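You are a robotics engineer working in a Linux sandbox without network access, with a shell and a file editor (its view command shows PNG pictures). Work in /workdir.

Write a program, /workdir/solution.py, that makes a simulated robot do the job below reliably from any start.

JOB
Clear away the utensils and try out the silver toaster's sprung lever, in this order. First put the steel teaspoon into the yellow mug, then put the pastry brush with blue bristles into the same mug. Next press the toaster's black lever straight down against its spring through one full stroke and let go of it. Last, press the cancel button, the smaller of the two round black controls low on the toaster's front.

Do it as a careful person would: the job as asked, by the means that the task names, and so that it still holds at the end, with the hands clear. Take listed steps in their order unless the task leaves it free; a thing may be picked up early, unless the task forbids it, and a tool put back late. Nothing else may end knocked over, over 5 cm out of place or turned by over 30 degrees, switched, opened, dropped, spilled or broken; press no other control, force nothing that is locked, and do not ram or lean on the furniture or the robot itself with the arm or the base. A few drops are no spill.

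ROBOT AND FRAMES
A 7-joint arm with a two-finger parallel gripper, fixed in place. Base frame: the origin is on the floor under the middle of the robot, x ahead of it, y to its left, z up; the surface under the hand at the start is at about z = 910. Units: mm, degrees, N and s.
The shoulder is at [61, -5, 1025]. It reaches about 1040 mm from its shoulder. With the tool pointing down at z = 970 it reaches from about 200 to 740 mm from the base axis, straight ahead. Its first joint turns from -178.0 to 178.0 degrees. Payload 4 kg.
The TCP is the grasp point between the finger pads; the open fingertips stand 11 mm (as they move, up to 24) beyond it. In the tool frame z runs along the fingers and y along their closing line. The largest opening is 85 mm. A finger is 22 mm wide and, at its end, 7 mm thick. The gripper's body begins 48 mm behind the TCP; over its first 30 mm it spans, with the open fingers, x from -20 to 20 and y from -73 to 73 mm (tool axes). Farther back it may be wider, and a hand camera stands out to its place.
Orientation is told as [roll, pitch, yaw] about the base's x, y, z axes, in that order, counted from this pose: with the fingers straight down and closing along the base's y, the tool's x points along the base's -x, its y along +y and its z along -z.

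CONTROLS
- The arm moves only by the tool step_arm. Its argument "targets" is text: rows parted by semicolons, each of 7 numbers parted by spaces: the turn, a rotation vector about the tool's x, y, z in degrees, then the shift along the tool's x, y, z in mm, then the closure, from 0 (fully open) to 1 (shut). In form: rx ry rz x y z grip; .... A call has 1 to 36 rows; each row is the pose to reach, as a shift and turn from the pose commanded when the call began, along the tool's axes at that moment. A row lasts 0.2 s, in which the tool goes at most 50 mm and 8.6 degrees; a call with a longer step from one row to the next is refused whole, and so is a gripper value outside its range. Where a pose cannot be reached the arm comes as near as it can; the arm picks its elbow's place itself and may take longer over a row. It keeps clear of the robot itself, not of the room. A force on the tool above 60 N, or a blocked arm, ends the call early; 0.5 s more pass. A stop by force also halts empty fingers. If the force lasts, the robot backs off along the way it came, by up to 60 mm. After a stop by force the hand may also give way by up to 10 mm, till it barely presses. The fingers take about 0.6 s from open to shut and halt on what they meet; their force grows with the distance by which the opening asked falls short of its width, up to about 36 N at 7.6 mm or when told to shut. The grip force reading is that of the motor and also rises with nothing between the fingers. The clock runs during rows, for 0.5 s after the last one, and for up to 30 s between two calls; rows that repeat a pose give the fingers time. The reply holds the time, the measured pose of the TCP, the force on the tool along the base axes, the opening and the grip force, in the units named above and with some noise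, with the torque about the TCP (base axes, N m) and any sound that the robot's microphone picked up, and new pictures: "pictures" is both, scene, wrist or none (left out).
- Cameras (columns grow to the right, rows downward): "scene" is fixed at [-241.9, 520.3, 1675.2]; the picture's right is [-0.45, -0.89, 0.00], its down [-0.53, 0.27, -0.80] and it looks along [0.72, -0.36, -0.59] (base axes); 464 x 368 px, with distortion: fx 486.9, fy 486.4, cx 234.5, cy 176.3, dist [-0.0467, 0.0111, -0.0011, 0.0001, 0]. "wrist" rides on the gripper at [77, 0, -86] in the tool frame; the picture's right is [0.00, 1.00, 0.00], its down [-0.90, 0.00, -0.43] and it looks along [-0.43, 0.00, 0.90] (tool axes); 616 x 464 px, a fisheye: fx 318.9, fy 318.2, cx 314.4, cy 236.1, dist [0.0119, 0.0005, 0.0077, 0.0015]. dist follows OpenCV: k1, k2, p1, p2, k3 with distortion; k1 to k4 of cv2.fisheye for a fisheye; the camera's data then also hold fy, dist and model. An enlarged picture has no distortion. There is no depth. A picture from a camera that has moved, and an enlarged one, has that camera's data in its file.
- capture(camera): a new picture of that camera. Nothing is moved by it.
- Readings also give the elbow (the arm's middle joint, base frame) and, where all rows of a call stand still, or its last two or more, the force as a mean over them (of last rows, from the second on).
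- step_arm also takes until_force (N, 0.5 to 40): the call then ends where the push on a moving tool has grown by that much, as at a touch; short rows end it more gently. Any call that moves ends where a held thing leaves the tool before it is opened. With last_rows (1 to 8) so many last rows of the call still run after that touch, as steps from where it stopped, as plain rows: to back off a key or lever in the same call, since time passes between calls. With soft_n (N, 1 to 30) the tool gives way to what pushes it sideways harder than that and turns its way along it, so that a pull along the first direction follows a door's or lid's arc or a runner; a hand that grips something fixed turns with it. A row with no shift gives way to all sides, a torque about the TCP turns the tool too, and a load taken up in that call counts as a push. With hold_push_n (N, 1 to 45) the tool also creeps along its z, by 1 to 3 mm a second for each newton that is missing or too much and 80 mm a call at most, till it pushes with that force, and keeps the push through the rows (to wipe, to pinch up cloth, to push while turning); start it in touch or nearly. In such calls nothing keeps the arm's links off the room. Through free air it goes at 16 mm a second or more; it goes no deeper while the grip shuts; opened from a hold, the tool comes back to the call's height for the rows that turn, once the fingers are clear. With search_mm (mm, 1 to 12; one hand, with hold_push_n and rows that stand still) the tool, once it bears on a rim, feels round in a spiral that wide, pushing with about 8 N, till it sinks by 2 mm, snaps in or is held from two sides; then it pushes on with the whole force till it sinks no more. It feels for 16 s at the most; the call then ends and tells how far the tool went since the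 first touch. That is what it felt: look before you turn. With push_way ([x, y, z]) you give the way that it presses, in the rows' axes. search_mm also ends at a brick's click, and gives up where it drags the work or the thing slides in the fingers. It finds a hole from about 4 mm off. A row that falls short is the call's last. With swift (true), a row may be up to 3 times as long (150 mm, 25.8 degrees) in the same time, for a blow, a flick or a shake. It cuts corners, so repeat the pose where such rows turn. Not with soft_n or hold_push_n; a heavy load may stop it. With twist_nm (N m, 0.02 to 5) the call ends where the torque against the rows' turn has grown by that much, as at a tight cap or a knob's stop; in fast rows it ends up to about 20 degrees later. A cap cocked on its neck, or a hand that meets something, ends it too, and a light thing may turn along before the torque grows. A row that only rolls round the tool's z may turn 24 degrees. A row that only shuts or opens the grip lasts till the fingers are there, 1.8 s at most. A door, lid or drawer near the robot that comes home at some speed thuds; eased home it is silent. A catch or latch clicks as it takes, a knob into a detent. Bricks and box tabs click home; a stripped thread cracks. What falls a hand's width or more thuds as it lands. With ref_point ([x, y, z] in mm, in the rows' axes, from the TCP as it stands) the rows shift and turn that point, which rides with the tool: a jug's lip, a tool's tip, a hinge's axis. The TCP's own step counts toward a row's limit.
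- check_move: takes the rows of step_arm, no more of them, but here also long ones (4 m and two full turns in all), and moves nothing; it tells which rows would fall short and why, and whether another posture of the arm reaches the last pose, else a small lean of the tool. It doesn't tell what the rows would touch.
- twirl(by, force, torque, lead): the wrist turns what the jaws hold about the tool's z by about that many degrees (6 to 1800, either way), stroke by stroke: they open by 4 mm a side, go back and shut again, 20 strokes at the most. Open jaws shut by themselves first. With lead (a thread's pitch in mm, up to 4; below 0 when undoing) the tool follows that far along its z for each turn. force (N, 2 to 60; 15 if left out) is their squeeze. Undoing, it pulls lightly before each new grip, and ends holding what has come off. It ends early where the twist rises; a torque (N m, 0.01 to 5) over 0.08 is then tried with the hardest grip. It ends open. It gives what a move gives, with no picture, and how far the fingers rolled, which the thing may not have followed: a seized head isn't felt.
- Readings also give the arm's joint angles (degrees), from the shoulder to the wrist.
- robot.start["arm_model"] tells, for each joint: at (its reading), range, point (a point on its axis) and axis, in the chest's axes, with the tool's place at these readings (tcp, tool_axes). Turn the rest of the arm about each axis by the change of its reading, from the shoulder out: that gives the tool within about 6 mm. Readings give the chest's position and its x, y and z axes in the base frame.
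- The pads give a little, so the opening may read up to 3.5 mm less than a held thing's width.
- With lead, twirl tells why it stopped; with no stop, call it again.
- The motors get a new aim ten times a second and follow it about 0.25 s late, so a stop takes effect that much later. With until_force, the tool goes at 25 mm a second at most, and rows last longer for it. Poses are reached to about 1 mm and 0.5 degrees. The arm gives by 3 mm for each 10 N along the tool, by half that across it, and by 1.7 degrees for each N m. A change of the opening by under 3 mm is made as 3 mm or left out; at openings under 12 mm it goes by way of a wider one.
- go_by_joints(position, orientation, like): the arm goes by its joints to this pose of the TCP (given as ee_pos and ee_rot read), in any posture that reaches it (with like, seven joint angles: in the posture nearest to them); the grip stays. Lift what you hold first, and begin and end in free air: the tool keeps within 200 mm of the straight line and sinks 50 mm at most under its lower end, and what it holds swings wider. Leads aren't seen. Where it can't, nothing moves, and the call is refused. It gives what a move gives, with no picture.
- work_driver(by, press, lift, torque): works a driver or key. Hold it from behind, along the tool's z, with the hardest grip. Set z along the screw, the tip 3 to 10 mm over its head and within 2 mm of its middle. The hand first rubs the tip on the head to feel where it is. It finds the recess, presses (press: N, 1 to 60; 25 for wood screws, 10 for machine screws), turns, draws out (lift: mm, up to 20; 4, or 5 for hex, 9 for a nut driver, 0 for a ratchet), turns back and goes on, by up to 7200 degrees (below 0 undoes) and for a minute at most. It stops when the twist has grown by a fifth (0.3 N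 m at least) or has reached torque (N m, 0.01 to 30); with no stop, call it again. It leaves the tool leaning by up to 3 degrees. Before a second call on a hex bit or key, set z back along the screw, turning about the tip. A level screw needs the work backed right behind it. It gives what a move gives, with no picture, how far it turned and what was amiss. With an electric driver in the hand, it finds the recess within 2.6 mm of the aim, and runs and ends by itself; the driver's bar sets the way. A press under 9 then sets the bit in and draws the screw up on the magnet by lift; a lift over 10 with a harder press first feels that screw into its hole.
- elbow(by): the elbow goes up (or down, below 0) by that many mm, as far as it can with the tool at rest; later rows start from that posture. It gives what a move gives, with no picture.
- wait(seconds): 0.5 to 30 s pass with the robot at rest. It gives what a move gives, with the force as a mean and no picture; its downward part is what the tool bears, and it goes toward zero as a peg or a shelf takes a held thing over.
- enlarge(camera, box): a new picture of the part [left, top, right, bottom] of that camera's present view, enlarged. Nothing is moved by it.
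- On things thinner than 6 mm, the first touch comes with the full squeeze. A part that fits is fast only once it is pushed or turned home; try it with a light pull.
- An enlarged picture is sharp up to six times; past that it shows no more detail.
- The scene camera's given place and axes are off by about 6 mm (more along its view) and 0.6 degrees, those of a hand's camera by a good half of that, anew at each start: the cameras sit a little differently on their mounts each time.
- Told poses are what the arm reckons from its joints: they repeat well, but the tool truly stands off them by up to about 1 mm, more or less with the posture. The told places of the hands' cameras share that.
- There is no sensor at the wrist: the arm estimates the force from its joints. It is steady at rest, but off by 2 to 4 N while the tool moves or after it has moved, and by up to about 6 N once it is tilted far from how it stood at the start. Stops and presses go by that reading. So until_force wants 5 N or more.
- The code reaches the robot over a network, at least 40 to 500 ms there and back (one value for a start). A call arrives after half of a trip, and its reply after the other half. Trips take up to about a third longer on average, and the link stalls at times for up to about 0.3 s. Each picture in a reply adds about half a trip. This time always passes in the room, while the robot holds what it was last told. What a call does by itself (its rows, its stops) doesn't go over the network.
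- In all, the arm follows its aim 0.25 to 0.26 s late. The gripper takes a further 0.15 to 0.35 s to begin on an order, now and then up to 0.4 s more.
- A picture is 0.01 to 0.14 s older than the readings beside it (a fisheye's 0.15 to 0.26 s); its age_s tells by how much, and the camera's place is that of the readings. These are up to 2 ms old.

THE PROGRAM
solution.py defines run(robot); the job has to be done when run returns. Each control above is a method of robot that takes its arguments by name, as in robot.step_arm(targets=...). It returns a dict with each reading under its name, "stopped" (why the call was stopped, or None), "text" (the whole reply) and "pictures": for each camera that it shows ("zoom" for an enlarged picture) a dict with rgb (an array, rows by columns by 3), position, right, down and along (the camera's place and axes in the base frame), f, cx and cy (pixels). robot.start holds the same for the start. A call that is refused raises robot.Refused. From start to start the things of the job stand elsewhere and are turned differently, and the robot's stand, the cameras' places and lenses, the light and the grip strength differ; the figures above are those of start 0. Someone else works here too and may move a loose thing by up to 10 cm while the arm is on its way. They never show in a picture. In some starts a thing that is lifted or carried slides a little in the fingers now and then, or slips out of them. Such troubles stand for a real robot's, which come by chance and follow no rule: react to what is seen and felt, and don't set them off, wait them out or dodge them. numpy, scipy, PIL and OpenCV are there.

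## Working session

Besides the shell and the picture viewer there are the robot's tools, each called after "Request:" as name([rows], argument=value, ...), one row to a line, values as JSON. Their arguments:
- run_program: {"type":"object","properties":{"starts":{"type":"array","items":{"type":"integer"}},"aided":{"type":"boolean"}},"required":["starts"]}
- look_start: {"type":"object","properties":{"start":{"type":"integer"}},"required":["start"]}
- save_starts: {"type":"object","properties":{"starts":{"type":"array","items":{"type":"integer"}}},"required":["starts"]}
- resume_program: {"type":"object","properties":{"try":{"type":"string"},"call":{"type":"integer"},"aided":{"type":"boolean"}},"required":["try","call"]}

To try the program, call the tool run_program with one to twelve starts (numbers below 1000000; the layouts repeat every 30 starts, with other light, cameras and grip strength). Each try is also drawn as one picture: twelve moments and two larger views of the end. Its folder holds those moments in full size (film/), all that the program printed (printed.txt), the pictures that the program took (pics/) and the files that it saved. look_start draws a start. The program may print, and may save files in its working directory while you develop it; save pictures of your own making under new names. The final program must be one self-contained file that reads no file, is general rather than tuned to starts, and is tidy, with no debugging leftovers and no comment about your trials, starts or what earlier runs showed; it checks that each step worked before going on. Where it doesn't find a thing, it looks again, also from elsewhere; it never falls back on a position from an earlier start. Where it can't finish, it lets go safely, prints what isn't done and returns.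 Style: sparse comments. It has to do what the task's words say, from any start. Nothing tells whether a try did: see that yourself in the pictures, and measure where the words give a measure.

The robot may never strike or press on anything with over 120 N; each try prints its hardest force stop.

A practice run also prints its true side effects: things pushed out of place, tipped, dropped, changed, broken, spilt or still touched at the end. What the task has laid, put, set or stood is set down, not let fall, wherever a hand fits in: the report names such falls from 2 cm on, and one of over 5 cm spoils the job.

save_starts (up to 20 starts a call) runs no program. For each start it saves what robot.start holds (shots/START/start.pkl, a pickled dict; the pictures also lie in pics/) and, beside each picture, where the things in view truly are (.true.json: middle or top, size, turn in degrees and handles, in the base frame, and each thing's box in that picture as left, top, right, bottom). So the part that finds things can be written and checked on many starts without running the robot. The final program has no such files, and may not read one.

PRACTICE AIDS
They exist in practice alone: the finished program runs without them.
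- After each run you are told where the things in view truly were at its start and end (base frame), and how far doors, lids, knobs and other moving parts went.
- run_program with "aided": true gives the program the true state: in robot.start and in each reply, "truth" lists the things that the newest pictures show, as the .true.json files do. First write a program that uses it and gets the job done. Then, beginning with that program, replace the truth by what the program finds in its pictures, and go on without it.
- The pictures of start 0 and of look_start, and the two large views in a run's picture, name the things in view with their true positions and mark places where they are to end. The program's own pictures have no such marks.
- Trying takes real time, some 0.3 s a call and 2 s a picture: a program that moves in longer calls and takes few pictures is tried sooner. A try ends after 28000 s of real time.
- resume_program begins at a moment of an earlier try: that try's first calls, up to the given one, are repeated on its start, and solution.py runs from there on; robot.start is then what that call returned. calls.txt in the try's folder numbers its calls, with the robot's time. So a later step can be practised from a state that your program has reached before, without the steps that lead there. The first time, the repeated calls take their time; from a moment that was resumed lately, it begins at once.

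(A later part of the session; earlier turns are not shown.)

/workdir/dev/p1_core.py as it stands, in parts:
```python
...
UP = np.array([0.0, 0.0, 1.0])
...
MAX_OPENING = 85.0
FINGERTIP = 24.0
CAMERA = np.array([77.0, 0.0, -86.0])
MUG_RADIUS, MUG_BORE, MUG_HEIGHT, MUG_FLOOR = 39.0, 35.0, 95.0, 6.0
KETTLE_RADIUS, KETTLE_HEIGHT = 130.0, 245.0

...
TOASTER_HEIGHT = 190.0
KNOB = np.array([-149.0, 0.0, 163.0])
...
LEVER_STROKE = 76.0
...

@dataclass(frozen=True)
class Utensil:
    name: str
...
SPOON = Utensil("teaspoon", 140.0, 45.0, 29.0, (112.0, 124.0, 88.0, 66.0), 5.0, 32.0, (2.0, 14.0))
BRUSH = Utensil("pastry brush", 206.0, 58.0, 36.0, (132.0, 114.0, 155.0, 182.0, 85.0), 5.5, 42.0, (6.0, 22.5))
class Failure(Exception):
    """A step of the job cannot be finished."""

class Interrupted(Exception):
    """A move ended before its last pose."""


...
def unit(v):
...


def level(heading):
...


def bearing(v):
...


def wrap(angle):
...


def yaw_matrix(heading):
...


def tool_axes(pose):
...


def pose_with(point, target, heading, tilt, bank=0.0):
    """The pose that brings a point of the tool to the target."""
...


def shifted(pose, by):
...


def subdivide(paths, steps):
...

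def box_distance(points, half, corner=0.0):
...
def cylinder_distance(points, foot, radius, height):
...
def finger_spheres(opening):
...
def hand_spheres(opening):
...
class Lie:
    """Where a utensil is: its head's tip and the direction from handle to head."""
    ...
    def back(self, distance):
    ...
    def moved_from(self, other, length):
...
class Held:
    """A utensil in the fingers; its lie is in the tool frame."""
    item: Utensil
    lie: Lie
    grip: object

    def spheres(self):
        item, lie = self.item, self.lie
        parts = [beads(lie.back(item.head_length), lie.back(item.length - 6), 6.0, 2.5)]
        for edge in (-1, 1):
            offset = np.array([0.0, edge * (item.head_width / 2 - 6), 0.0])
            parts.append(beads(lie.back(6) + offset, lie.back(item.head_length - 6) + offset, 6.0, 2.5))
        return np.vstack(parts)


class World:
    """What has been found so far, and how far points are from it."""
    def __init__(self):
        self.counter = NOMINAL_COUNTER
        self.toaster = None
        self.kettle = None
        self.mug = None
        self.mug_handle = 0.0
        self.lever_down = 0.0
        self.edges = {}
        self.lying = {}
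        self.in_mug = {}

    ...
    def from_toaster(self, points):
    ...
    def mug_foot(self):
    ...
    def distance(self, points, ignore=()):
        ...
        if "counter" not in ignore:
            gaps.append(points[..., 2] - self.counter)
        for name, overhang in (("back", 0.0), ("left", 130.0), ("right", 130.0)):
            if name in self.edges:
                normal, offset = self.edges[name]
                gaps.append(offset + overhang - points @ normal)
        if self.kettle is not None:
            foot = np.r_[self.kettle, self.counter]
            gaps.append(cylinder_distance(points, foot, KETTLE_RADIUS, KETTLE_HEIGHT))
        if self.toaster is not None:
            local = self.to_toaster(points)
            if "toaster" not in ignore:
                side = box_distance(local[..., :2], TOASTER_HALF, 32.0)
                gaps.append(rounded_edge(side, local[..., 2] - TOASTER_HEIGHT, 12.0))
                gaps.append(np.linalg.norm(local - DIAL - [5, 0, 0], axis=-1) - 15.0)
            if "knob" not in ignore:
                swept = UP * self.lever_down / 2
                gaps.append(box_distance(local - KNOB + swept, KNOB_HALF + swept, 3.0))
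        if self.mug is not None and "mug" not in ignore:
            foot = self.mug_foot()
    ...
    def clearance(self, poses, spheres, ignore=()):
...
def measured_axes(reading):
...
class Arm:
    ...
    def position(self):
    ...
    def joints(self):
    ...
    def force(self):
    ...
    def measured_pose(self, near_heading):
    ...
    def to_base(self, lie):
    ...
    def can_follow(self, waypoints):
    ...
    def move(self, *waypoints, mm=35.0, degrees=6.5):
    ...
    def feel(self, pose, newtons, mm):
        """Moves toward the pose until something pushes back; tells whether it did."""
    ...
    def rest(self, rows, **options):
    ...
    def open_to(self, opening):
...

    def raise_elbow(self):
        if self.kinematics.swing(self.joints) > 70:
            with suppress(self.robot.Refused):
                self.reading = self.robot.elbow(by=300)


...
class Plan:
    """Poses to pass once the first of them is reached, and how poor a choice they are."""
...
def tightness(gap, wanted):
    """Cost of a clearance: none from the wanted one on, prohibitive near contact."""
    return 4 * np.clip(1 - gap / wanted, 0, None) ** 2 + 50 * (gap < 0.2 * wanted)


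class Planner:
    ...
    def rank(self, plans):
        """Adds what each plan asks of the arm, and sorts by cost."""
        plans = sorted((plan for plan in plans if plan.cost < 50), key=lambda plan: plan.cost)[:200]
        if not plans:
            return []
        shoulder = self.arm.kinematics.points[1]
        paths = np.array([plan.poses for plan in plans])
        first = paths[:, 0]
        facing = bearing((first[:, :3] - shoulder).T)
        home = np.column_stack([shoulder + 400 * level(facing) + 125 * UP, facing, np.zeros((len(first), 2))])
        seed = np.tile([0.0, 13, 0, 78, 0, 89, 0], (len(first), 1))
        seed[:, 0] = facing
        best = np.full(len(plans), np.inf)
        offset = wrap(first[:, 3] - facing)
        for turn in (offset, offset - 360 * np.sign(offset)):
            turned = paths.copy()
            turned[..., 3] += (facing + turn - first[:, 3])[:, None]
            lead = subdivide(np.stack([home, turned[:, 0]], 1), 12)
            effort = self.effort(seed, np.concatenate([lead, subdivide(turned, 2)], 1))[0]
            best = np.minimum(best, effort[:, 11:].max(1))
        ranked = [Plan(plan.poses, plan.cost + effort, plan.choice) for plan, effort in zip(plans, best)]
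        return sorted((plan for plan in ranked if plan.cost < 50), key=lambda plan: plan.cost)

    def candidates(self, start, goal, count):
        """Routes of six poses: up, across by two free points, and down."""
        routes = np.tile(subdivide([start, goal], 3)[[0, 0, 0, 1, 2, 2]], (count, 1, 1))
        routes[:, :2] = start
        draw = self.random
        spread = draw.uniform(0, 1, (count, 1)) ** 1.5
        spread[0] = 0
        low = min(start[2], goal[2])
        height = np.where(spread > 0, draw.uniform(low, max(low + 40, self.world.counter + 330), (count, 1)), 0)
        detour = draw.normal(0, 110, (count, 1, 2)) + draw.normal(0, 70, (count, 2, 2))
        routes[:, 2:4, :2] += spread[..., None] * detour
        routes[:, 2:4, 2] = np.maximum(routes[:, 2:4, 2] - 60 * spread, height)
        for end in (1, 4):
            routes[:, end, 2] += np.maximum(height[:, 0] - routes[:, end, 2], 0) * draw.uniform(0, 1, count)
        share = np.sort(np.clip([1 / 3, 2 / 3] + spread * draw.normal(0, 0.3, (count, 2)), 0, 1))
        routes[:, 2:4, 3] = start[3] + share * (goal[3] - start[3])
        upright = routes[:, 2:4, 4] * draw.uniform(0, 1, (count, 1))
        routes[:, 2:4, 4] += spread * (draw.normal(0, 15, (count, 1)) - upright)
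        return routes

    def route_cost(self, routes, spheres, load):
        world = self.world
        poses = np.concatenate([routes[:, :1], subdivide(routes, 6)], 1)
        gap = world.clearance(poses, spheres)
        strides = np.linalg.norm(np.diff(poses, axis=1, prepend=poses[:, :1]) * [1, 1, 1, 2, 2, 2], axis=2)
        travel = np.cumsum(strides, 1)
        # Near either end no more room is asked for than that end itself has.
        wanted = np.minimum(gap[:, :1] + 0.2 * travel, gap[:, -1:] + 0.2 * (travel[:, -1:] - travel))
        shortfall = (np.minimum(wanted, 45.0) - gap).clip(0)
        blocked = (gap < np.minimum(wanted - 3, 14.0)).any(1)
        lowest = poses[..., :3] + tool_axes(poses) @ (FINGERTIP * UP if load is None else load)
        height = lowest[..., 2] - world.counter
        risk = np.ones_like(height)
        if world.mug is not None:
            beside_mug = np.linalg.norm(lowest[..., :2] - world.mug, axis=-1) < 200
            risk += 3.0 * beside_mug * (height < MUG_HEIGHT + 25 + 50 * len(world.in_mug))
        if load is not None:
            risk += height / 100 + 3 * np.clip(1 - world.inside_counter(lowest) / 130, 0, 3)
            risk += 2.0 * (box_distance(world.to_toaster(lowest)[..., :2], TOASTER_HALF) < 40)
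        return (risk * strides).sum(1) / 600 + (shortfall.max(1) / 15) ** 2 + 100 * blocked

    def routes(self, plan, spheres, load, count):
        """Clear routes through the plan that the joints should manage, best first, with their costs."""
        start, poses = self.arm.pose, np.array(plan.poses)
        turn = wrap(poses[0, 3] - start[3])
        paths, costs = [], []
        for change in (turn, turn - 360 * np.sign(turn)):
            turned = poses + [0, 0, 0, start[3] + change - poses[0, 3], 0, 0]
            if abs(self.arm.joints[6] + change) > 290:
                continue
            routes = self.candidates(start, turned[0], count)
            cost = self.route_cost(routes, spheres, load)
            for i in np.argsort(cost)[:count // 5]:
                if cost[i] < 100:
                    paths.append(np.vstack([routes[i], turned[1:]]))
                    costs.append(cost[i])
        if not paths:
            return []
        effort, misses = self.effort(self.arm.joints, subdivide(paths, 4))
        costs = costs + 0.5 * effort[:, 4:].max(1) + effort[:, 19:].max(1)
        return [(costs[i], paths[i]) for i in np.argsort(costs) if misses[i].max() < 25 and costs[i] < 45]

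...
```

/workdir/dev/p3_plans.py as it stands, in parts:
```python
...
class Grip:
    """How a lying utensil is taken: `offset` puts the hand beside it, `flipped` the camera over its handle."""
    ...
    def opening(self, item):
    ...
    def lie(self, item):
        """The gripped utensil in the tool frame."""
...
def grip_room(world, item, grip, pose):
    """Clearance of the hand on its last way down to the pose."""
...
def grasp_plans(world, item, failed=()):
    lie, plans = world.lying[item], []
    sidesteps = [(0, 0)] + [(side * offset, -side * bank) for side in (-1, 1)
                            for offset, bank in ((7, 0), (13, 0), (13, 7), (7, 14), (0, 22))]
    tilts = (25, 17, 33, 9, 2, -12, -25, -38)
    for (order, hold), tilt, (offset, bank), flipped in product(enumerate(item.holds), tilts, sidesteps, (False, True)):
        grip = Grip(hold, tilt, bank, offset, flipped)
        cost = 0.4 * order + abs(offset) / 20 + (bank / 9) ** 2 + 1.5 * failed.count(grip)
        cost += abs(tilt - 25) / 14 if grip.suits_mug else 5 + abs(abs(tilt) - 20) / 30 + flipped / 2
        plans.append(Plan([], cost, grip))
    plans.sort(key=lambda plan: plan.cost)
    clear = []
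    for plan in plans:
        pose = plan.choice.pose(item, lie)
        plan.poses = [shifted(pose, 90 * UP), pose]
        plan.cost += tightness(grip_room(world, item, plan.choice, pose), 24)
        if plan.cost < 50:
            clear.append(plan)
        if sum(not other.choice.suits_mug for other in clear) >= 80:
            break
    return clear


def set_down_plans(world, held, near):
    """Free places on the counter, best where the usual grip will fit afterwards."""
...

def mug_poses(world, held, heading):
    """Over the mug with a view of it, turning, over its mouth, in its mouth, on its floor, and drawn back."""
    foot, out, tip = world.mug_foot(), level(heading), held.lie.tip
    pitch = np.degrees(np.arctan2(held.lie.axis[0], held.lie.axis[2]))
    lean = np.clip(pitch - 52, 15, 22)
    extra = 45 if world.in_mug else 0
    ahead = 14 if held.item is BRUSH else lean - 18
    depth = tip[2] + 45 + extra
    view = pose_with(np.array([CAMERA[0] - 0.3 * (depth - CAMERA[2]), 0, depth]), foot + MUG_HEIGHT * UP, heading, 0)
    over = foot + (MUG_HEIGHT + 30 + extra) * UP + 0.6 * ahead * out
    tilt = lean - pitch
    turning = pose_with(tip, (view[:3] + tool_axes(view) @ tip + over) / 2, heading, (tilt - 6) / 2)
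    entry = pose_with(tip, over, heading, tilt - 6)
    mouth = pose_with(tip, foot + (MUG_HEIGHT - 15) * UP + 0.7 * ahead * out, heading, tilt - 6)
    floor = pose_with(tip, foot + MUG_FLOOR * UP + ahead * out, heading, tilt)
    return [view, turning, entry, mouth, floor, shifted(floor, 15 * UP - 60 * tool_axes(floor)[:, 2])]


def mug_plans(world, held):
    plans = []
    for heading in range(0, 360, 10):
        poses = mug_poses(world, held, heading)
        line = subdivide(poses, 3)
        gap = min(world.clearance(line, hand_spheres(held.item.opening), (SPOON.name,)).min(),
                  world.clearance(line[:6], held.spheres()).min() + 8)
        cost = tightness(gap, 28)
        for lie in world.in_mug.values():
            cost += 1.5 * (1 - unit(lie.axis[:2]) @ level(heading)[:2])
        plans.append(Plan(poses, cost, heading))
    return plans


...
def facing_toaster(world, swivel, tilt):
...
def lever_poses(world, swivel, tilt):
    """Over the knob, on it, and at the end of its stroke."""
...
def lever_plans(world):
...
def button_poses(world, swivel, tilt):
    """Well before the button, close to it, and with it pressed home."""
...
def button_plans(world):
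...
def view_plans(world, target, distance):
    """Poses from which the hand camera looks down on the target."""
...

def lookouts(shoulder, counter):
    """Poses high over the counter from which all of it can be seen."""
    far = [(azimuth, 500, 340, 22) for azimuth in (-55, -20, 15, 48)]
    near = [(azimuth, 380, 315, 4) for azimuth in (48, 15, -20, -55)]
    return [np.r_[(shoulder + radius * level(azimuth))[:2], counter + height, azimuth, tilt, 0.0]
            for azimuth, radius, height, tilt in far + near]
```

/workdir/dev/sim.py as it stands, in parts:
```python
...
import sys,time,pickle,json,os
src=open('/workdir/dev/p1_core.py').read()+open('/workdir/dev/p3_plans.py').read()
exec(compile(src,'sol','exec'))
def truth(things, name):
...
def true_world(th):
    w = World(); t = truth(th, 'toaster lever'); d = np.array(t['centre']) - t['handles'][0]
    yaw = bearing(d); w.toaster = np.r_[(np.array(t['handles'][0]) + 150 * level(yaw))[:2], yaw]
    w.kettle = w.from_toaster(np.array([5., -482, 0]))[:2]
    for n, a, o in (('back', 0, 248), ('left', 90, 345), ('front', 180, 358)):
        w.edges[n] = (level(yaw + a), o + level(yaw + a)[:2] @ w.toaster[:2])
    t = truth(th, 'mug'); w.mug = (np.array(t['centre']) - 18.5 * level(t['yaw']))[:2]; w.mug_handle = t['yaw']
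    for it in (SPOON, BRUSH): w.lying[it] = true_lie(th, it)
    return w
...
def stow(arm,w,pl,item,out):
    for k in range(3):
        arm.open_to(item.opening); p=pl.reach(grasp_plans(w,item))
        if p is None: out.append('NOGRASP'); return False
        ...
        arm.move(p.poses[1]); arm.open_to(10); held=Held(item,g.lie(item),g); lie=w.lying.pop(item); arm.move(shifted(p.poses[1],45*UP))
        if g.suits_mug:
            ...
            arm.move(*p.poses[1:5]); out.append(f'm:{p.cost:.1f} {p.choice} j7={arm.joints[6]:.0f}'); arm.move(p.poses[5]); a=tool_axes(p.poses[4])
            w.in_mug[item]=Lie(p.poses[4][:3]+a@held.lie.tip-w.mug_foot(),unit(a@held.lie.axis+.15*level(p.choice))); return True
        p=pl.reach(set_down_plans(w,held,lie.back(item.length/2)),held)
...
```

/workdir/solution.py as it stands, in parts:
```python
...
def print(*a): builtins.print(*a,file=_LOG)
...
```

```bash
cd /workdir && python - <<'E'
s=open('dev/p1_core.py').read()
a=s.index("    def candidates(self, start, goal, count):"); b=s.index("    def route_cost(")
s=s[:a]+'''    def candidates(self, start, goal, count):
        """Routes of six poses: up, across by two free points, and down."""
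        draw, shoulder = self.random, self.arm.kinematics.points[1]
        routes = np.tile(subdivide([start, goal], 3)[[0, 0, 0, 1, 2, 2]], (count, 1, 1))
        routes[:, :2] = start
        outward = routes[:, 2:4, :2] - shoulder[:2]
        radius = np.linalg.norm(outward, axis=-1, keepdims=True)
        widened = np.maximum(radius, draw.uniform(200, 520, (count, 1, 1)))
        spread = draw.uniform(0, 1, (count, 1)) ** 1.5
        detour = draw.normal(0, 100, (count, 1, 2)) + draw.normal(0, 60, (count, 2, 2))
        routes[1:, 2:4, :2] = (shoulder[:2] + outward * widened / radius + spread[..., None] * detour)[1:]
        low = min(start[2], goal[2])
        height = draw.uniform(low, max(low + 40, self.world.counter + 340), (count, 1))
        height[0] = spread[0] = 0
        routes[:, 2:4, 2] = np.maximum(routes[:, 2:4, 2] - 60 * spread, height)
        for end in (1, 4):
            routes[:, end, 2] += np.maximum(height[:, 0] - routes[:, end, 2], 0) * draw.uniform(0, 1.5, count).clip(0, 1)
        share = np.sort(np.clip([1 / 3, 2 / 3] + spread * draw.normal(0, 0.3, (count, 2)), 0, 1))
        routes[:, 2:4, 3] = start[3] + share * (goal[3] - start[3])
        upright = routes[:, 2:4, 4] * draw.uniform(0, 1, (count, 1))
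        routes[:, 2:4, 4] += spread * (draw.normal(0, 15, (count, 1)) - upright)
        return routes

'''+s[b:]
s=s.replace('''        blocked = (gap < np.minimum(wanted - 3, 14.0)).any(1)
''','''        intrusion = (np.minimum(wanted - 3, 14.0) - gap).clip(0).max(1)
''').replace("(shortfall.max(1) / 15) ** 2 + 100 * blocked","(shortfall.max(1) / 15) ** 2 + PROHIBITIVE * (intrusion > 0)")
a=s.index("    def routes(self, plan, spheres, load, count):")
s=s[:a]+'''    def routes(self, plan, spheres, load, rounds):
        """Clear routes through the plan that the joints should manage, best first, with their costs."""
        start, poses = self.arm.pose, np.array(plan.poses)
        turn = wrap(poses[0, 3] - start[3])
        changes = [c for c in (turn, turn - 360 * np.sign(turn)) if abs(self.arm.joints[6] + c) < 300] or [turn]
        goals = [np.r_[poses[0, :3], start[3] + change, poses[0, 4:]] for change in changes]
        fresh = np.vstack([self.candidates(start, goal, 40 * rounds) for goal in goals])
        best = []
        for _ in range(rounds):
            cost = self.route_cost(fresh, spheres, load)
            keep = np.argsort(cost)[:60]
            paths = np.concatenate([fresh[keep], fresh[keep, -1:] + poses[1:] - poses[0]], 1)
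            effort, misses = self.effort(self.arm.joints, subdivide(paths, 4))
            cost = cost[keep] + 0.5 * effort[:, 4:].max(1) + effort[:, 19:].max(1) + PROHIBITIVE * (misses.max(1) > 20)
            best = sorted(best + list(zip(cost, paths)), key=lambda option: option[0])[:6]
            fresh = np.repeat([path[:6] for _, path in best], 12, 0)
            jitter = self.random.normal(0, 1, fresh.shape) * [35, 35, 30, 14, 9, 0]
            fresh[:, 1:5] += (jitter * self.random.uniform(0, 1, (len(fresh), 6, 1)) ** 2)[:, 1:5]
        return [option for option in best if option[0] < PROHIBITIVE]

    def reach(self, plans, held=None):
        """Takes the arm to the first pose of the best plan that it can carry out; None if there is none."""
        arm = self.arm
        spheres = np.vstack([hand_spheres(arm.width), finger_spheres(arm.width)[::2]])
        load, speed = None, dict(mm=35.0, degrees=6.5)
        if held is not None:
            spheres = np.vstack([spheres, held.spheres()])
            load, speed = held.lie.back(held.item.length / 2), dict(mm=22.0, degrees=5.0)
        ranked = self.rank(plans)
        if ranked:
            arm.raise_elbow()
        for rounds, group in ((2, ranked[:2]), (3, ranked[2:6]), (6, ranked[:16:3])):
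            options = [(plan.cost + 0.5 * cost, path, plan)
                       for plan in group for cost, path in self.routes(plan, spheres, load, rounds)[:3]]
            for _, path, plan in sorted(options, key=lambda option: option[0]):
                if arm.can_follow(path[1:]):
                    arm.move(*path[1:6], **speed)
                    return Plan(list(path[5:]), plan.cost, plan.choice)
        return None
'''
s=s.replace("** 2 + 50 * (gap < 0.2 * wanted)","** 2 + PROHIBITIVE * (gap < 0.2 * wanted)").replace("plan.cost < 50","plan.cost < PROHIBITIVE")
s=s.replace("@dataclass\nclass Plan:","PROHIBITIVE = 50.0\n\n\n@dataclass\nclass Plan:")
s=s.replace("KETTLE_RADIUS, KETTLE_HEIGHT = 130.0, 245.0","KETTLE_RADIUS, KETTLE_HEIGHT = 102.0, 245.0")
s=s.replace('''            gaps.append(cylinder_distance(points, foot, KETTLE_RADIUS, KETTLE_HEIGHT))
''','''            gaps.append(cylinder_distance(points, foot, KETTLE_RADIUS, KETTLE_HEIGHT))
            handle = (points - foot) @ yaw_matrix(self.kettle_handle)
            gaps.append(box_distance(handle - [100, 0, 120], (55, 25, 120), 20.0))
''').replace("        self.kettle = None\n","        self.kettle = None\n        self.kettle_handle = 0.0\n")
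open('dev/p1_core.py','w').write(s)
s=open('dev/p3_plans.py').read()
s=s.replace("plan.cost < 50","plan.cost < PROHIBITIVE")
s=s.replace("def mug_poses(world, held, heading):","def mug_poses(world, held, heading, view_tilt):")
s=s.replace('''    view = pose_with(np.array([CAMERA[0] - 0.3 * (depth - CAMERA[2]), 0, depth]), foot + MUG_HEIGHT * UP, heading, 0)
''','''    in_view = np.array([CAMERA[0] - 0.3 * (depth - CAMERA[2]), 0, depth]) - view_tilt * np.array([0.8, 0, 0.6])
    view = pose_with(in_view, foot + MUG_HEIGHT * UP, heading, view_tilt)
''').replace("heading, (tilt - 6) / 2)","heading, (view_tilt + tilt - 6) / 2)")
s=s.replace('''    for heading in range(0, 360, 10):
        poses = mug_poses(world, held, heading)
''','''    for heading, view_tilt in product(range(0, 360, 10), (0, -25)):
        poses = mug_poses(world, held, heading, view_tilt)
''').replace("        cost = tightness(gap, 28)\n","        cost = tightness(gap, 28) - view_tilt / 40\n").replace("plans.append(Plan(poses, cost, heading))","plans.append(Plan(poses, cost, (heading, view_tilt)))")
open('dev/p3_plans.py','w').write(s)
s=open('dev/sim.py').read()
s=s.replace("[:2]\n    for n, a, o","[:2]; w.kettle_handle=yaw-80\n    for n, a, o").replace("level(p.choice)","level(p.choice[0])")
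open('dev/sim.py','w').write(s)
E
export OMP_NUM_THREADS=1; (python dev/sim.py $(seq 0 14) > /tmp/a.txt 2>&1 &  python dev/sim.py $(seq 15 29) > /tmp/b.txt 2>&1; wait); cat /tmp/a.txt /tmp/b.txt | sed 's/ | p:0.0 h132 t25 r37//'
```

```text
0 t:2.4 h112 t2 o-13 r20 | m:2.7 (110, -25) j7=23 | m:0.2 (120, 0) j7=50 | L:0.3 (0, -15) | B:0.7 (0, -48) sw67 6s
1 t:0.0 h112 t25 r54 | m:0.1 (110, 0) j7=60 | m:0.0 (100, 0) j7=59 | L:0.3 (0, -15) | B:0.7 (0, -48) sw72 6s
2 t:0.0 h112 t25 r152 | m:0.6 (220, -25) j7=-75 | m:0.6 (220, -25) j7=-79 | L:2.5 (0, 52) | B:0.7 (0, -48) sw206 15s
3 t:1.0 h112 t25 o7 r165 | m:0.0 (100, 0) j7=58 | m:0.0 (110, 0) j7=54 | L:0.1 (0, -15) | B:0.6 (0, -48) sw230 6s
4 t:0.0 h112 t25 r93 | m:0.2 (110, 0) j7=36 | m:0.3 (120, 0) j7=46 | L:0.5 (0, -15) | B:1.1 (-15, -48) sw174 7s
5 t:0.0 h112 t25 r124 | m:0.2 (150, 0) j7=28 | m:0.1 (160, 0) j7=47 | L:0.1 (0, -15) | B:0.6 (0, -48) sw165 6s
6 t:0.0 h112 t25 r107 | m:0.0 (80, 0) j7=62 | m:0.1 (80, 0) j7=64 | L:0.4 (0, -15) | B:0.6 (0, -48) sw74 5s
7 t:1.4 h112 t25 o-13 b7 r81 | m:0.0 (100, 0) j7=50 | m:0.0 (100, 0) j7=50 | L:0.4 (0, -15) | B:0.6 (0, -48) sw113 5s
8 t:0.8 h112 t25 r79 | m:0.0 (90, 0) j7=39 | m:0.0 (100, 0) j7=55 | L:0.2 (0, -15) | B:0.4 (0, 56) sw194 6s
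9 t:2.2 h112 t17 o13 b-7 r21 | m:0.0 (240, 0) j7=-60 | m:0.0 (240, 0) j7=-63 | L:0.5 (0, -22) | B:1.0 (-15, -48) sw287 6s
10 t:0.0 h112 t25 r53 | m:0.0 (80, 0) j7=56 | m:0.0 (90, 0) j7=55 | L:0.4 (0, -15) | B:0.6 (0, -48) sw101 5s
11 t:1.2 h112 t33 o-13 r81 | m:0.0 (110, 0) j7=70 | m:0.0 (110, 0) j7=62 | L:0.4 (0, -15) | B:0.6 (0, -48) sw162 5s
12 t:2.1 h112 t2 r85 | m:0.4 (230, 0) j7=-37 | m:0.1 (240, 0) j7=-57 | L:0.8 (0, -22) | B:1.0 (-15, -48) sw253 6s
13 t:0.2 h112 t25 r132 | m:0.0 (270, 0) j7=-41 | m:0.0 (260, 0) j7=-61 | L:0.5 (0, -22) | B:0.6 (0, -48) sw233 6s
14 t:2.3 h112 t9 r52 | m:0.1 (80, 0) j7=59 | m:0.0 (80, 0) j7=59 | L:0.4 (0, -15) | B:0.6 (0, -48) sw180 6s
15 t:0.0 h112 t25 r57 | m:0.2 (130, 0) j7=87 | m:0.5 (130, 0) j7=70 | L:0.2 (0, -15) | B:0.8 (0, -48) sw167 6s
16 t:3.8 h112 t2 o-13 b7 r42 | m:1.1 (220, -25) j7=-43 | m:0.7 (230, -25) j7=-78 | L:0.8 (0, -22) | B:1.0 (-15, -48) sw272 8s
17 t:2.9 h112 t2 o13 b-7 r23 | m:0.4 (150, 0) j7=34 | m:0.0 (150, 0) j7=56 | L:0.8 (0, -15) | B:1.1 (-30, 56) sw79 6s
18 t:0.6 h112 t25 r163 | m:0.0 (70, 0) j7=70 | m:0.0 (80, 0) j7=59 | L:0.8 (0, -22) | B:1.0 (-15, -48) sw234 6s
19 t:0.6 h112 t17 r104 | m:0.0 (60, 0) j7=44 | m:0.0 (70, 0) j7=56 | L:0.6 (0, -22) | B:1.1 (-15, -48) sw125 6s
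20 t:0.7 h112 t25 r173 | m:0.0 (90, 0) j7=54 | p:0.9 h132 t33 o-7 r35 | m:0.4 (90, 0) j7=75 | L:0.4 (0, -15) | B:0.6 (0, -48) sw214 15s
21 t:0.0 h112 t25 r102 | m:0.0 (110, 0) j7=76 | m:0.0 (110, 0) j7=65 | L:0.7 (0, -15) | B:1.6 (-45, 56) sw186 5s
22 t:0.0 h112 t25 r31 | m:0.0 (90, 0) j7=61 | m:0.0 (90, 0) j7=62 | L:0.3 (0, -15) | B:0.7 (0, -48) sw54 6s
23 t:0.0 h112 t25 r164 | m:0.0 (160, 0) j7=39 | m:0.2 (170, 0) j7=51 | L:0.2 (0, -15) | B:1.0 (-15, -48) sw147 7s
24 t:1.3 h112 t25 o13 b-7 r30 | m:0.0 (130, 0) j7=48 | m:0.1 (130, 0) j7=50 | L:0.7 (0, -15) | B:1.0 (-15, -48) sw62 6s
25 t:6.7 h112 t2 o-7 b14 r16 | m:1.0 (120, 0) j7=26 | m:0.0 (120, 0) j7=53 | L:0.6 (0, -15) | B:1.0 (-15, -48) sw96 6s
26 t:0.6 h112 t17 r118 | m:0.0 (110, 0) j7=50 | m:0.0 (110, 0) j7=51 | L:0.3 (0, -15) | B:0.7 (0, -48) sw116 6s
27 t:0.3 h112 t25 r142 | m:0.8 (250, 0) j7=-132 | m:1.4 (250, 0) j7=-88 | L:0.6 (0, -22) | B:1.5 (-30, -48) sw309 7s
28 t:1.3 h112 t25 o13 b-7 r26 | m:0.0 (70, 0) j7=63 | m:0.0 (70, 0) j7=65 | L:0.8 (0, -22) | B:1.0 (-15, -48) sw93 7s
29 t:0.6 h112 t17 r36 | m:0.3 (110, 0) j7=33 | m:0.2 (120, 0) j7=46 | L:0.3 (0, -15) | B:0.7 (0, -48) sw104 6s
```

```bash
cd /workdir && sed -i 's|abs(offset) / 20 + (bank / 9) \*\* 2|abs(offset) / 14 + abs(bank) / 6|' dev/p3_plans.py && cat > dev/p4_job.py <<'E'


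# ---------------------------------------------------------------- the job

class Job:
    def __init__(self, robot):
        self.arm = Arm(robot)
        self.world = World()
        self.planner = Planner(self.arm, self.world)
        self.lookouts = lookouts(self.arm.kinematics.points[1], self.world.counter)
        self.held = None
        self.last_place = {}
        self.failed_grips = []
        self.decoys = []

    def look(self):
        self.arm.rest(2, pictures="wrist")
        return View(self.arm.reading)

    def go(self, plans):
        plan = self.planner.reach(plans, self.held)
        if plan is None and self.planner.rank(plans):
            self.unwind()
            plan = self.planner.reach(plans, self.held)
        if plan is None:
            raise Blocked("there is no clear way for the hand")
        return plan

    def unwind(self):
        """Brings the arm back to an easy posture in free air."""
        poses = [shifted(pose, -down * UP) for pose in self.lookouts for down in (0, 80, 160)]
        plans = [Plan([pose, pose], np.linalg.norm(pose[:3] - self.arm.position) / 300
                      + tightness(self.world.clearance(pose, hand_spheres(MAX_OPENING)), 100)) for pose in poses]
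        if self.planner.reach(plans, self.held) is None and self.held is None:
            self.arm.rise_to(self.world.counter + 310)
            self.arm.change_posture(min(self.lookouts, key=lambda p: np.linalg.norm(p[:3] - self.arm.position)))

    def look_at(self, target, distance):
        self.go(view_plans(self.world, target, distance))
        return self.look()

    def survey(self):
        arm, world, views = self.arm, self.world, []
        for aside in (0.0, 17.0):
            for pose in self.lookouts:
                pose = np.r_[yaw_matrix(aside) @ pose[:3], pose[3] + aside, pose[4:]]
                turn = pose[3] - bearing(pose) - arm.joints[6] + wrap(bearing(pose) - bearing(arm.position))
                arm.move(*subdivide([arm.pose, np.r_[pose[:3], arm.pose[3] + turn + wrap(
                    pose[3] - arm.pose[3] - turn), pose[4:]]], 2))
                views.append(self.look())
            world.toaster = find_toaster(views, world)
            if world.toaster is not None:
                world.edges = find_edges(views, world)
                world.kettle, world.kettle_handle = find_kettle(views, world)
                if self.update_mug(views):
                    break
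        else:
            raise Failure("the toaster or the mug was not found")
        for item in (SPOON, BRUSH):
            self.update_lying(item, views)

    def update_mug(self, views, near=None):
        found = find_mug(views, self.world, near)
        if found:
            self.world.mug, self.world.mug_handle = found
        return bool(found)

    def update_lying(self, item, views, near=None):
        lie = find_lying(item, views, self.world, near, self.decoys)
        if lie is None:
            self.world.lying.pop(item, None)
        else:
            self.world.lying[item] = lie
            self.last_place[item] = lie.back(item.length / 2)
        return lie

    def views_around(self, place):
        """Ever more pictures, the first ones from over the place."""
        views = []
        spots = [np.r_[place[:2], self.world.counter]] * (place is not None)
        plans = [view_plans(self.world, spot, 330) for spot in spots]
        order = sorted(self.lookouts, key=lambda pose: np.linalg.norm(pose[:3] - place))
        for options in plans + [[Plan([pose, pose])] for pose in order]:
            with suppress(Blocked):
                self.go(options)
                views.append(self.look())
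                yield views

    def find_mug_again(self):
        for views in self.views_around(self.world.mug_foot()):
            if self.update_mug(views):
                return
        raise Failure("the mug was not found again")

    def stands_in_mug(self, item):
        """Looks into the mug from two sides, and notes how the utensil stands in it."""
        world = self.world
        views = [self.look()]
        views.append(self.look_at(world.mug_foot() + MUG_HEIGHT * UP, 260))
        if not self.update_mug(views, world.mug):
            self.find_mug_again()
            views = [self.look_at(world.mug_foot() + MUG_HEIGHT * UP, 260)]
        lie = find_standing(item, views, world)
        world.in_mug.pop(item, None)
        if lie is not None:
            world.in_mug[item] = lie
        return lie is not None

    def search(self, item):
        place = self.last_place.get(item, self.world.from_toaster(KNOB))
        self.arm.open_to(MAX_OPENING)
        for views in self.views_around(place):
            self.update_mug(views[-1:], self.world.mug)
            if self.update_lying(item, views):
                return
        raise Failure(f"the {item.name} was not found")

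    def pick_up(self, item):
        """One attempt; it ends with empty fingers where the utensil has moved or was missed."""
        arm, world = self.arm, self.world
        arm.open_to(item.opening)
        grip = self.go(grasp_plans(world, item, self.failed_grips)).choice
        arm.open_to(grip.opening(item))
        for height in (24, 0):
            before, view = world.lying[item], self.look()
            self.update_mug([view], world.mug)
            lie = self.update_lying(item, [view], before)
            pose = None if lie is None else grip.pose(item, lie)
            if lie is None or lie.moved_from(before, item.length) > 18 or grip_room(world, item, grip, pose) < 4:
                arm.move(shifted(arm.pose, 70 * UP * (height == 0)))
                return
            arm.move(shifted(pose, max(height, 16) * UP), mm=20)
        if self.lower_fingers(pose, lie):
            arm.open_to(0)
            if item.gripped[0] < arm.width < item.gripped[1]:
                self.held = Held(item, grip.lie(item), grip)
                del world.lying[item]
                arm.move(shifted(pose, 45 * UP), mm=12)
                return self.check_hold(self.look())
            arm.open_to(grip.opening(item))
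        self.failed_grips.append(grip)
        arm.move(shifted(pose, 90 * UP), mm=20)

    def lower_fingers(self, pose, lie):
        """Down to the counter, or to just over the toaster; False if something is in the way."""
        arm = self.arm
        on_toaster = lie.tip[2] > self.world.counter + TOASTER_HEIGHT
        goal = shifted(pose, (1.5 if on_toaster else -7.0) * UP)
        arm.feel(shifted(pose, 5 * UP), 6, 3.0)
        for _ in range(2):
            if not arm.feel(goal, 5, 1.0) or arm.position[2] < pose[2] + 2 + 2 * on_toaster:
                return True
        return False

    def check_hold(self, view):
        held = self.held
        if self.arm.width < held.item.gripped[0]:
            raise Interrupted("the utensil slipped out")
        held.lie = find_held(held, view)

    def set_down(self):
        arm, held = self.arm, self.held
        plan = self.go(set_down_plans(self.world, held, arm.to_base(held.lie).back(held.item.length / 2)))
        arm.feel(shifted(plan.poses[1], 8 * UP), 6, 3.0)
        arm.feel(shifted(plan.poses[1], -8 * UP), 5, 1.0)
        self.let_go()
        self.world.lying[held.item] = plan.choice
        arm.move(shifted(arm.pose, 80 * UP), mm=20)

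    def let_go(self):
        held, self.held = self.held, None
        self.last_place[held.item] = self.arm.to_base(held.lie).back(held.item.length / 2)
        self.arm.open_to(held.item.opening)

    def tip_offset(self):
        return np.linalg.norm(self.arm.to_base(self.held.lie).tip[:2] - self.world.mug)

    def put_in_mug(self):
        """One attempt; the utensil stays in the fingers where the mug is not as expected."""
        arm, world, held = self.arm, self.world, self.held
        choice = self.go(mug_plans(world, held)).choice
        for stage in (0, 2):
            before, view = world.mug, self.look()
            self.check_hold(view)
            if not self.update_mug([view], before):
                return self.find_mug_again()
            if np.linalg.norm(world.mug - before) > 15 or not held.suits_mug:
                return
            poses = mug_poses(world, held, *choice)
            arm.move(*poses[stage + 1 - stage // 2:3], mm=15, degrees=5)
        entry, mouth, floor, away = poses[2:]
        blocked = (arm.feel(mouth, 6, 5.0) or arm.feel(shifted(floor, 12 * UP), 6, 4.0))
        if not blocked or arm.position[2] < floor[2] + 25:
            arm.feel(shifted(floor, -12 * UP), 5, 1.5)
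        view = self.look()
        self.check_hold(view)
        self.update_mug([view], world.mug)
        if arm.to_base(held.lie).tip[2] > world.counter + MUG_FLOOR + 16 or self.tip_offset() > MUG_BORE:
            return arm.move(shifted(arm.pose, (entry[2] - arm.pose[2]) * UP), mm=12)
        world.in_mug[held.item] = arm.to_base(held.lie)
        world.in_mug[held.item].tip -= world.mug_foot()
        self.let_go()
        arm.move(arm.pose + away - floor, mm=15)
        self.stands_in_mug(held.item)

    def recover(self):
        """After a move that ended early: notes a lost utensil, and rises clear."""
        arm, world, held = self.arm, self.world, self.held
        arm.rest(5)
        lost = held is not None and arm.width < held.item.gripped[0]
        if lost:
            self.let_go()
        with suppress(Interrupted):
            arm.move(shifted(arm.pose, 30 * UP), mm=12)
        if lost and np.linalg.norm(self.last_place[held.item][:2] - world.mug) < 150:
            self.stands_in_mug(held.item)

    def keep_trying(self, attempt, times):
        """Repeats an attempt until it reports that its step is done."""
        trouble, stopped = "it did not work", False
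        for _ in range(times):
            try:
                if stopped:
                    stopped = False
                    self.recover()
                if attempt():
                    return
            except Interrupted as error:
                trouble, stopped = str(error), True
        raise Failure(trouble)

    def stow(self, item):
        def attempt():
            if self.held is None and item not in self.world.in_mug:
                if item not in self.world.lying:
                    self.search(item)
                self.pick_up(item)
            if self.held is not None:
                self.put_in_mug() if self.held.suits_mug else self.set_down()
            return item in self.world.in_mug

        self.failed_grips, self.decoys = [], []
        self.keep_trying(attempt, 16)

    def inspect_toaster(self):
        world = self.world
        self.go(front_view_plans(world))
        view = self.look()
        world.toaster, world.lever_down = refine_toaster([view], world)
        self.update_mug([view], world.mug)
        return view

    def press_lever(self):
        arm, world = self.arm, self.world

        def attempt():
            front = self.inspect_toaster()
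            if world.lever_down:
                return True
            choice = self.go(lever_plans(world)).choice
            world.toaster, _ = refine_toaster([front, self.look()], world)
            over, top, bottom = lever_poses(world, *choice)
            arm.move(over, shifted(top, 8 * UP), mm=15)
            if not arm.feel(shifted(bottom, 6 * UP), 13, 4.0):
                arm.feel(shifted(bottom, -14 * UP), 8, 1.0)
            arm.move(over, mm=12)

        arm.open_to(0)
        self.keep_trying(attempt, 5)

    def press_cancel(self):
        arm, world = self.arm, self.world

        def attempt():
            choice = self.go(button_plans(world)).choice
            world.toaster, _ = refine_toaster([self.look()], world)
            before, close, home = button_poses(world, *choice)
            arm.move(before, close, mm=12)
            arm.feel(shifted(home, 8 * level(world.toaster[2])), 8, 1.0)
            arm.move(close, before, mm=12)
            self.inspect_toaster()
            return not world.lever_down

        self.keep_trying(attempt, 4)

    def withdraw(self):
        if self.held is not None:
            with suppress(Failure, Interrupted):
                self.set_down()
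        if self.world.toaster is not None:
            with suppress(Failure, Interrupted):
                self.unwind()


def run(robot):
    job = Job(robot)
    steps = [("find the toaster and the mug", job.survey),
             ("put the teaspoon into the mug", lambda: job.stow(SPOON)),
             ("put the pastry brush into the mug", lambda: job.stow(BRUSH)),
             ("press the toaster's lever", job.press_lever),
             ("press the cancel button", job.press_cancel)]
    for done, (_, step) in enumerate(steps):
        try:
            step()
        except (Failure, Interrupted, robot.Refused) as error:
            print(f"Not done: {'; '.join(name for name, _ in steps[done:])} ({error}).")
            break
    job.withdraw()
E
python - <<'E'
s=open('/workdir/dev/p4_job.py').read()
a=s.index("    def survey(self):"); b=s.index("            world.toaster = find_toaster(views, world)")
s=s[:a]+'''    def survey(self):
        arm, world, views = self.arm, self.world, []
        # The hand is first turned the way that brings its last joint to the middle.
        arm.move(*subdivide([arm.pose, arm.pose - [0, 0, 0, 0.7 * arm.joints[6], 0, 0]], 2))
        for aside in (0.0, 17.0):
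            for pose in self.lookouts[::-1] if aside else self.lookouts:
                arm.move(np.r_[yaw_matrix(aside) @ pose[:3], pose[3] + aside, pose[4:]])
                views.append(self.look())
'''+s[b:]
s=s.replace('''        views = []
        spots = [np.r_[place[:2], self.world.counter]] * (place is not None)
        plans = [view_plans(self.world, spot, 330) for spot in spots]
        order = sorted(self.lookouts, key=lambda pose: np.linalg.norm(pose[:3] - place))
        for options in plans + [[Plan([pose, pose])] for pose in order]:
            with suppress(Blocked):
                self.go(options)
                views.append(self.look())
                yield views
''','''        views, above = [], view_plans(self.world, np.r_[place[:2], self.world.counter], 330)
        order = sorted(self.lookouts, key=lambda pose: np.linalg.norm(pose[:3] - place))
        for plans in [above] + [[Plan([pose, pose])] for pose in order]:
            if self.planner.reach(plans, self.held):
                views.append(self.look())
                yield views
''')
open('/workdir/dev/p4_job.py','w').write(s)
s=open('/workdir/dev/p1_core.py').read()
s=s.replace('''class Interrupted(Exception):''','''class Blocked(Failure):
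    """None of the ways to do something is clear and within reach."""


class Interrupted(Exception):''')
s=s.replace('''    grip: object

    def spheres(self):''','''    grip: object

    @property
    def suits_mug(self):
        hold = (self.lie.tip - FINGERTIP * UP) @ self.lie.axis
        return self.lie.axis[0] > 0.3 and self.lie.axis[2] > -0.1 and hold > MUG_HEIGHT + 3

    def spheres(self):''')
s=s.replace('''    def raise_elbow(self):''','''    def rise_to(self, height):
        with suppress(Interrupted):
            self.move(shifted(self.pose, max(height - self.pose[2], 0) * UP))

    def change_posture(self, pose):
        angles = Rotation.from_matrix(tool_axes(pose) * [-1, 1, -1]).as_euler("xyz", degrees=True)
        easy = [float(bearing(pose)), 12, 0, 62, 0, 95, 0]
        with suppress(self.robot.Refused):
            self.reading = self.robot.go_by_joints(position=pose[:3].tolist(), orientation=angles.tolist(), like=easy)
            self.pose = self.measured_pose(pose[3])

    def raise_elbow(self):''')
open('/workdir/dev/p1_core.py','w').write(s)
s=open('/workdir/dev/p3_plans.py').read()
s=s.replace('''def lookouts(''','''def front_view_plans(world):
    """Poses from which the hand camera sees the toaster's front and top."""
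    plans, target = [], world.from_toaster(KNOB - 45 * UP)
    for swivel, tilt, distance in product((0, -25, 25, -50), (45, 55, 65, -15, -28), (250, 310)):
        point = CAMERA + distance * np.array([-0.17, 0.0, 0.985])
        pose = pose_with(point, target, facing_toaster(world, swivel, tilt), tilt)
        gap = world.clearance(pose, hand_spheres(0))
        cost = abs(swivel) / 40 + abs(abs(tilt - 10) - 40) / 25 + (distance - 250) / 100 + tightness(gap, 50)
        plans.append(Plan([pose, pose], cost))
    return plans


def lookouts(''')
open('/workdir/dev/p3_plans.py','w').write(s)
E
cat > dev/p2_truth.py <<'E'


class View:
    def __init__(self, reading):
        self.reading = reading; self.truth = {t['name']: t for t in reading.get('truth', [])}
def _t(views, name):
    for v in views[::-1]:
        if name in v.truth: return v.truth[name]
def find_toaster(views, world):
    t = _t(views, 'toaster lever'); d = np.array(t['centre']) - t['handles'][0]; yaw = bearing(d)
    return np.r_[(np.array(t['handles'][0]) + 150 * level(yaw))[:2], yaw]
def refine_toaster(views, world):
    t = _t(views, 'toaster lever')
    return world.toaster, (LEVER_STROKE if t['now'] > 40 else 0.0) if t else world.lever_down
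def find_edges(views, w):
    yaw = w.toaster[2]
    return {n: (level(yaw + a), o + level(yaw + a)[:2] @ w.toaster[:2]) for n, a, o in (('back', 0, 248), ('left', 90, 345), ('front', 180, 358))}
def find_kettle(views, w): return w.from_toaster(np.array([5., -482, 0]))[:2], w.toaster[2] - 80
def find_mug(views, w, near=None):
    t = _t(views, 'mug')
    if t: return (np.array(t['centre']) - 18.5 * level(t['yaw']))[:2], t['yaw']
def find_lying(item, views, w, near=None, decoys=()):
    t = _t(views, item.name)
    if t is None: return None
    ax = level(t['yaw'])
    if (np.array(t['centre']) - t['handles'][0]) @ ax < 0: ax = -ax
    return Lie(np.r_[t['centre'][:2], t['foot_top_z'][0] + item.handle_height] + ax * item.length / 2, ax)
def find_held(held, view): return held.lie
def find_standing(item, views, w):
    t = _t(views, item.name)
    if t is None or np.linalg.norm(t['centre'][:2] - w.mug) > 45: return None
    ax = unit(np.array(t['centre']) - t['handles'][0])
    return Lie(t['centre'] + ax * item.length / 2 - w.mug_foot(), ax)
E
cat > dev/p5_log.py <<'E'


# ---- development logging
import builtins, pickle, time, traceback, zlib
_LOG = open('log.txt', 'w', buffering=1)
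def log(*a): builtins.print(*a, file=_LOG)
_views = []
def _fmt(x):
    if isinstance(x, Lie): return f"Lie({np.round(x.tip,1).tolist()} yaw {bearing(x.axis):.1f} z {x.axis[2]:.2f})"
    if isinstance(x, np.ndarray): return str(np.round(x, 1).tolist())
    if isinstance(x, (tuple, list)): return '(' + ', '.join(map(_fmt, x)) + ')'
    if isinstance(x, dict): return '{' + ', '.join(f'{k}:{_fmt(v)}' for k, v in x.items()) + '}'
    if isinstance(x, Plan): return f"Plan({x.cost:.1f} {_fmt(x.choice)})"
    if isinstance(x, Grip): return f"Grip(h{x.hold:.0f} t{x.tilt} b{x.bank} o{x.offset}{' F' if x.flipped else ''})"
    if isinstance(x, Utensil): return x.name
    if isinstance(x, float): return f'{x:.1f}'
    return str(x)
def _state(arm):
    r = arm.reading
    return f"t={r['t']} {np.round(arm.position,1).tolist()} {arm.pose[3:].round().astype(int).tolist()} F={arm.force.round().astype(int).tolist()} w={r['grip_width']} q={arm.joints.round().astype(int).tolist()} {r.get('sound') or ''} {(r['stopped'] or '')[:50]}"
def _wrap(owner, name, state=None):
    f = getattr(owner, name) if not isinstance(owner, dict) else owner[name]
    def g(*a, **k):
        t0 = time.process_time()
        args = ' '.join(_fmt(x) for x in a if isinstance(x, (Utensil, int, float)))
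        if state == 'enter': log(f'> {name} {args}')
        try: r = f(*a, **k)
        except Exception as e:
            log(f'  {name} raised {type(e).__name__} {str(e)[:80]}'); raise
        if state != 'enter': log(f"  {name} {args} -> {_fmt(r)} {state(a[0]) if state else ''} [{time.process_time()-t0:.1f}s]")
        return r
    if isinstance(owner, dict): owner[name] = g
    else: setattr(owner, name, g)
for _n in ('survey', 'search', 'pick_up', 'set_down', 'put_in_mug', 'recover', 'stands_in_mug', 'press_lever', 'press_cancel', 'withdraw', 'unwind', 'find_mug_again', 'rake', 'drag_clear'):
    if hasattr(Job, _n): _wrap(Job, _n, 'enter')
for _n in ('feel', 'open_to', 'change_posture'): _wrap(Arm, _n, _state)
_wrap(Planner, 'reach', lambda p: _state(p.arm))
for _n in ('find_toaster', 'refine_toaster', 'find_edges', 'find_kettle', 'find_mug', 'find_lying', 'find_held', 'find_standing'):
    if _n in globals(): _wrap(globals(), _n)
_can = Arm.can_follow
def _can_follow(self, w):
    r = _can(self, w)
    if not r: log('  check_move refused')
    return r
Arm.can_follow = _can_follow
_look = Job.look
def _logged_look(self):
    v = _look(self); r = dict(self.arm.reading); r.pop('text', None)
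    pic = dict(r['pictures']['wrist']); pic['png'] = cv2.imencode('.png', pic.pop('rgb'))[1]; r['pictures'] = {'wrist': pic}
    stack = [f.name for f in traceback.extract_stack()[:-1] if f.name not in ('g', 'attempt', 'keep_trying', '<lambda>')]
    w = self.world
    _views.append(dict(reading=r, tag=stack[-2:], held=None if not self.held else (self.held.item.name, self.held.lie.tip, self.held.lie.axis),
                       mug=w.mug, toaster=w.toaster, lever=w.lever_down))
    s = ''
    for t in r.get('truth', []):
        if self.held and t['name'] == self.held.item.name:
            A = measured_axes(r); c = (np.array(t['centre']) - self.arm.position) @ A; h = (np.array(t['handles'][0]) - self.arm.position) @ A
            s += f" held c={c.round().tolist()} h={h.round().tolist()} tilt={t['tilt']} z={t['foot_top_z']}"
        elif t['name'] in (SPOON.name, BRUSH.name, 'mug') and stack[-1] != 'survey': s += f" {t['name'][:3]}={t['centre']},{t['yaw']},{t['tilt']}"
        elif t['name'] == 'toaster lever' and abs(t['now']) > 1: s += f" lever={t['now']}"
    log(f"  look {len(_views)-1} {stack[-1]} t={r['t']}{s}")
    return v
Job.look = _logged_look
_run = run
def run(robot):
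    try: _run(robot)
    except Exception: log(traceback.format_exc()); raise
    finally: pickle.dump(_views, open('views.pkl', 'wb'))
E
cat > dev/mk.sh <<'E'
#!/bin/bash
cd /workdir/dev
case $1 in
 aided) cat p1_core.py p2_truth.py p3_plans.py p4_job.py p5_log.py > ../solution.py;;
 dev) cat p1_core.py p2_sight.py p3_plans.py p4_job.py p5_log.py > ../solution.py;;
 final) cat p1_core.py p2_sight.py p3_plans.py p4_job.py > ../solution.py;;
esac
python -m py_compile ../solution.py; rm -rf ../__pycache__; wc -l ../solution.py
E
chmod +x dev/mk.sh; dev/mk.sh aided
```

```text
1198 ../solution.py
```

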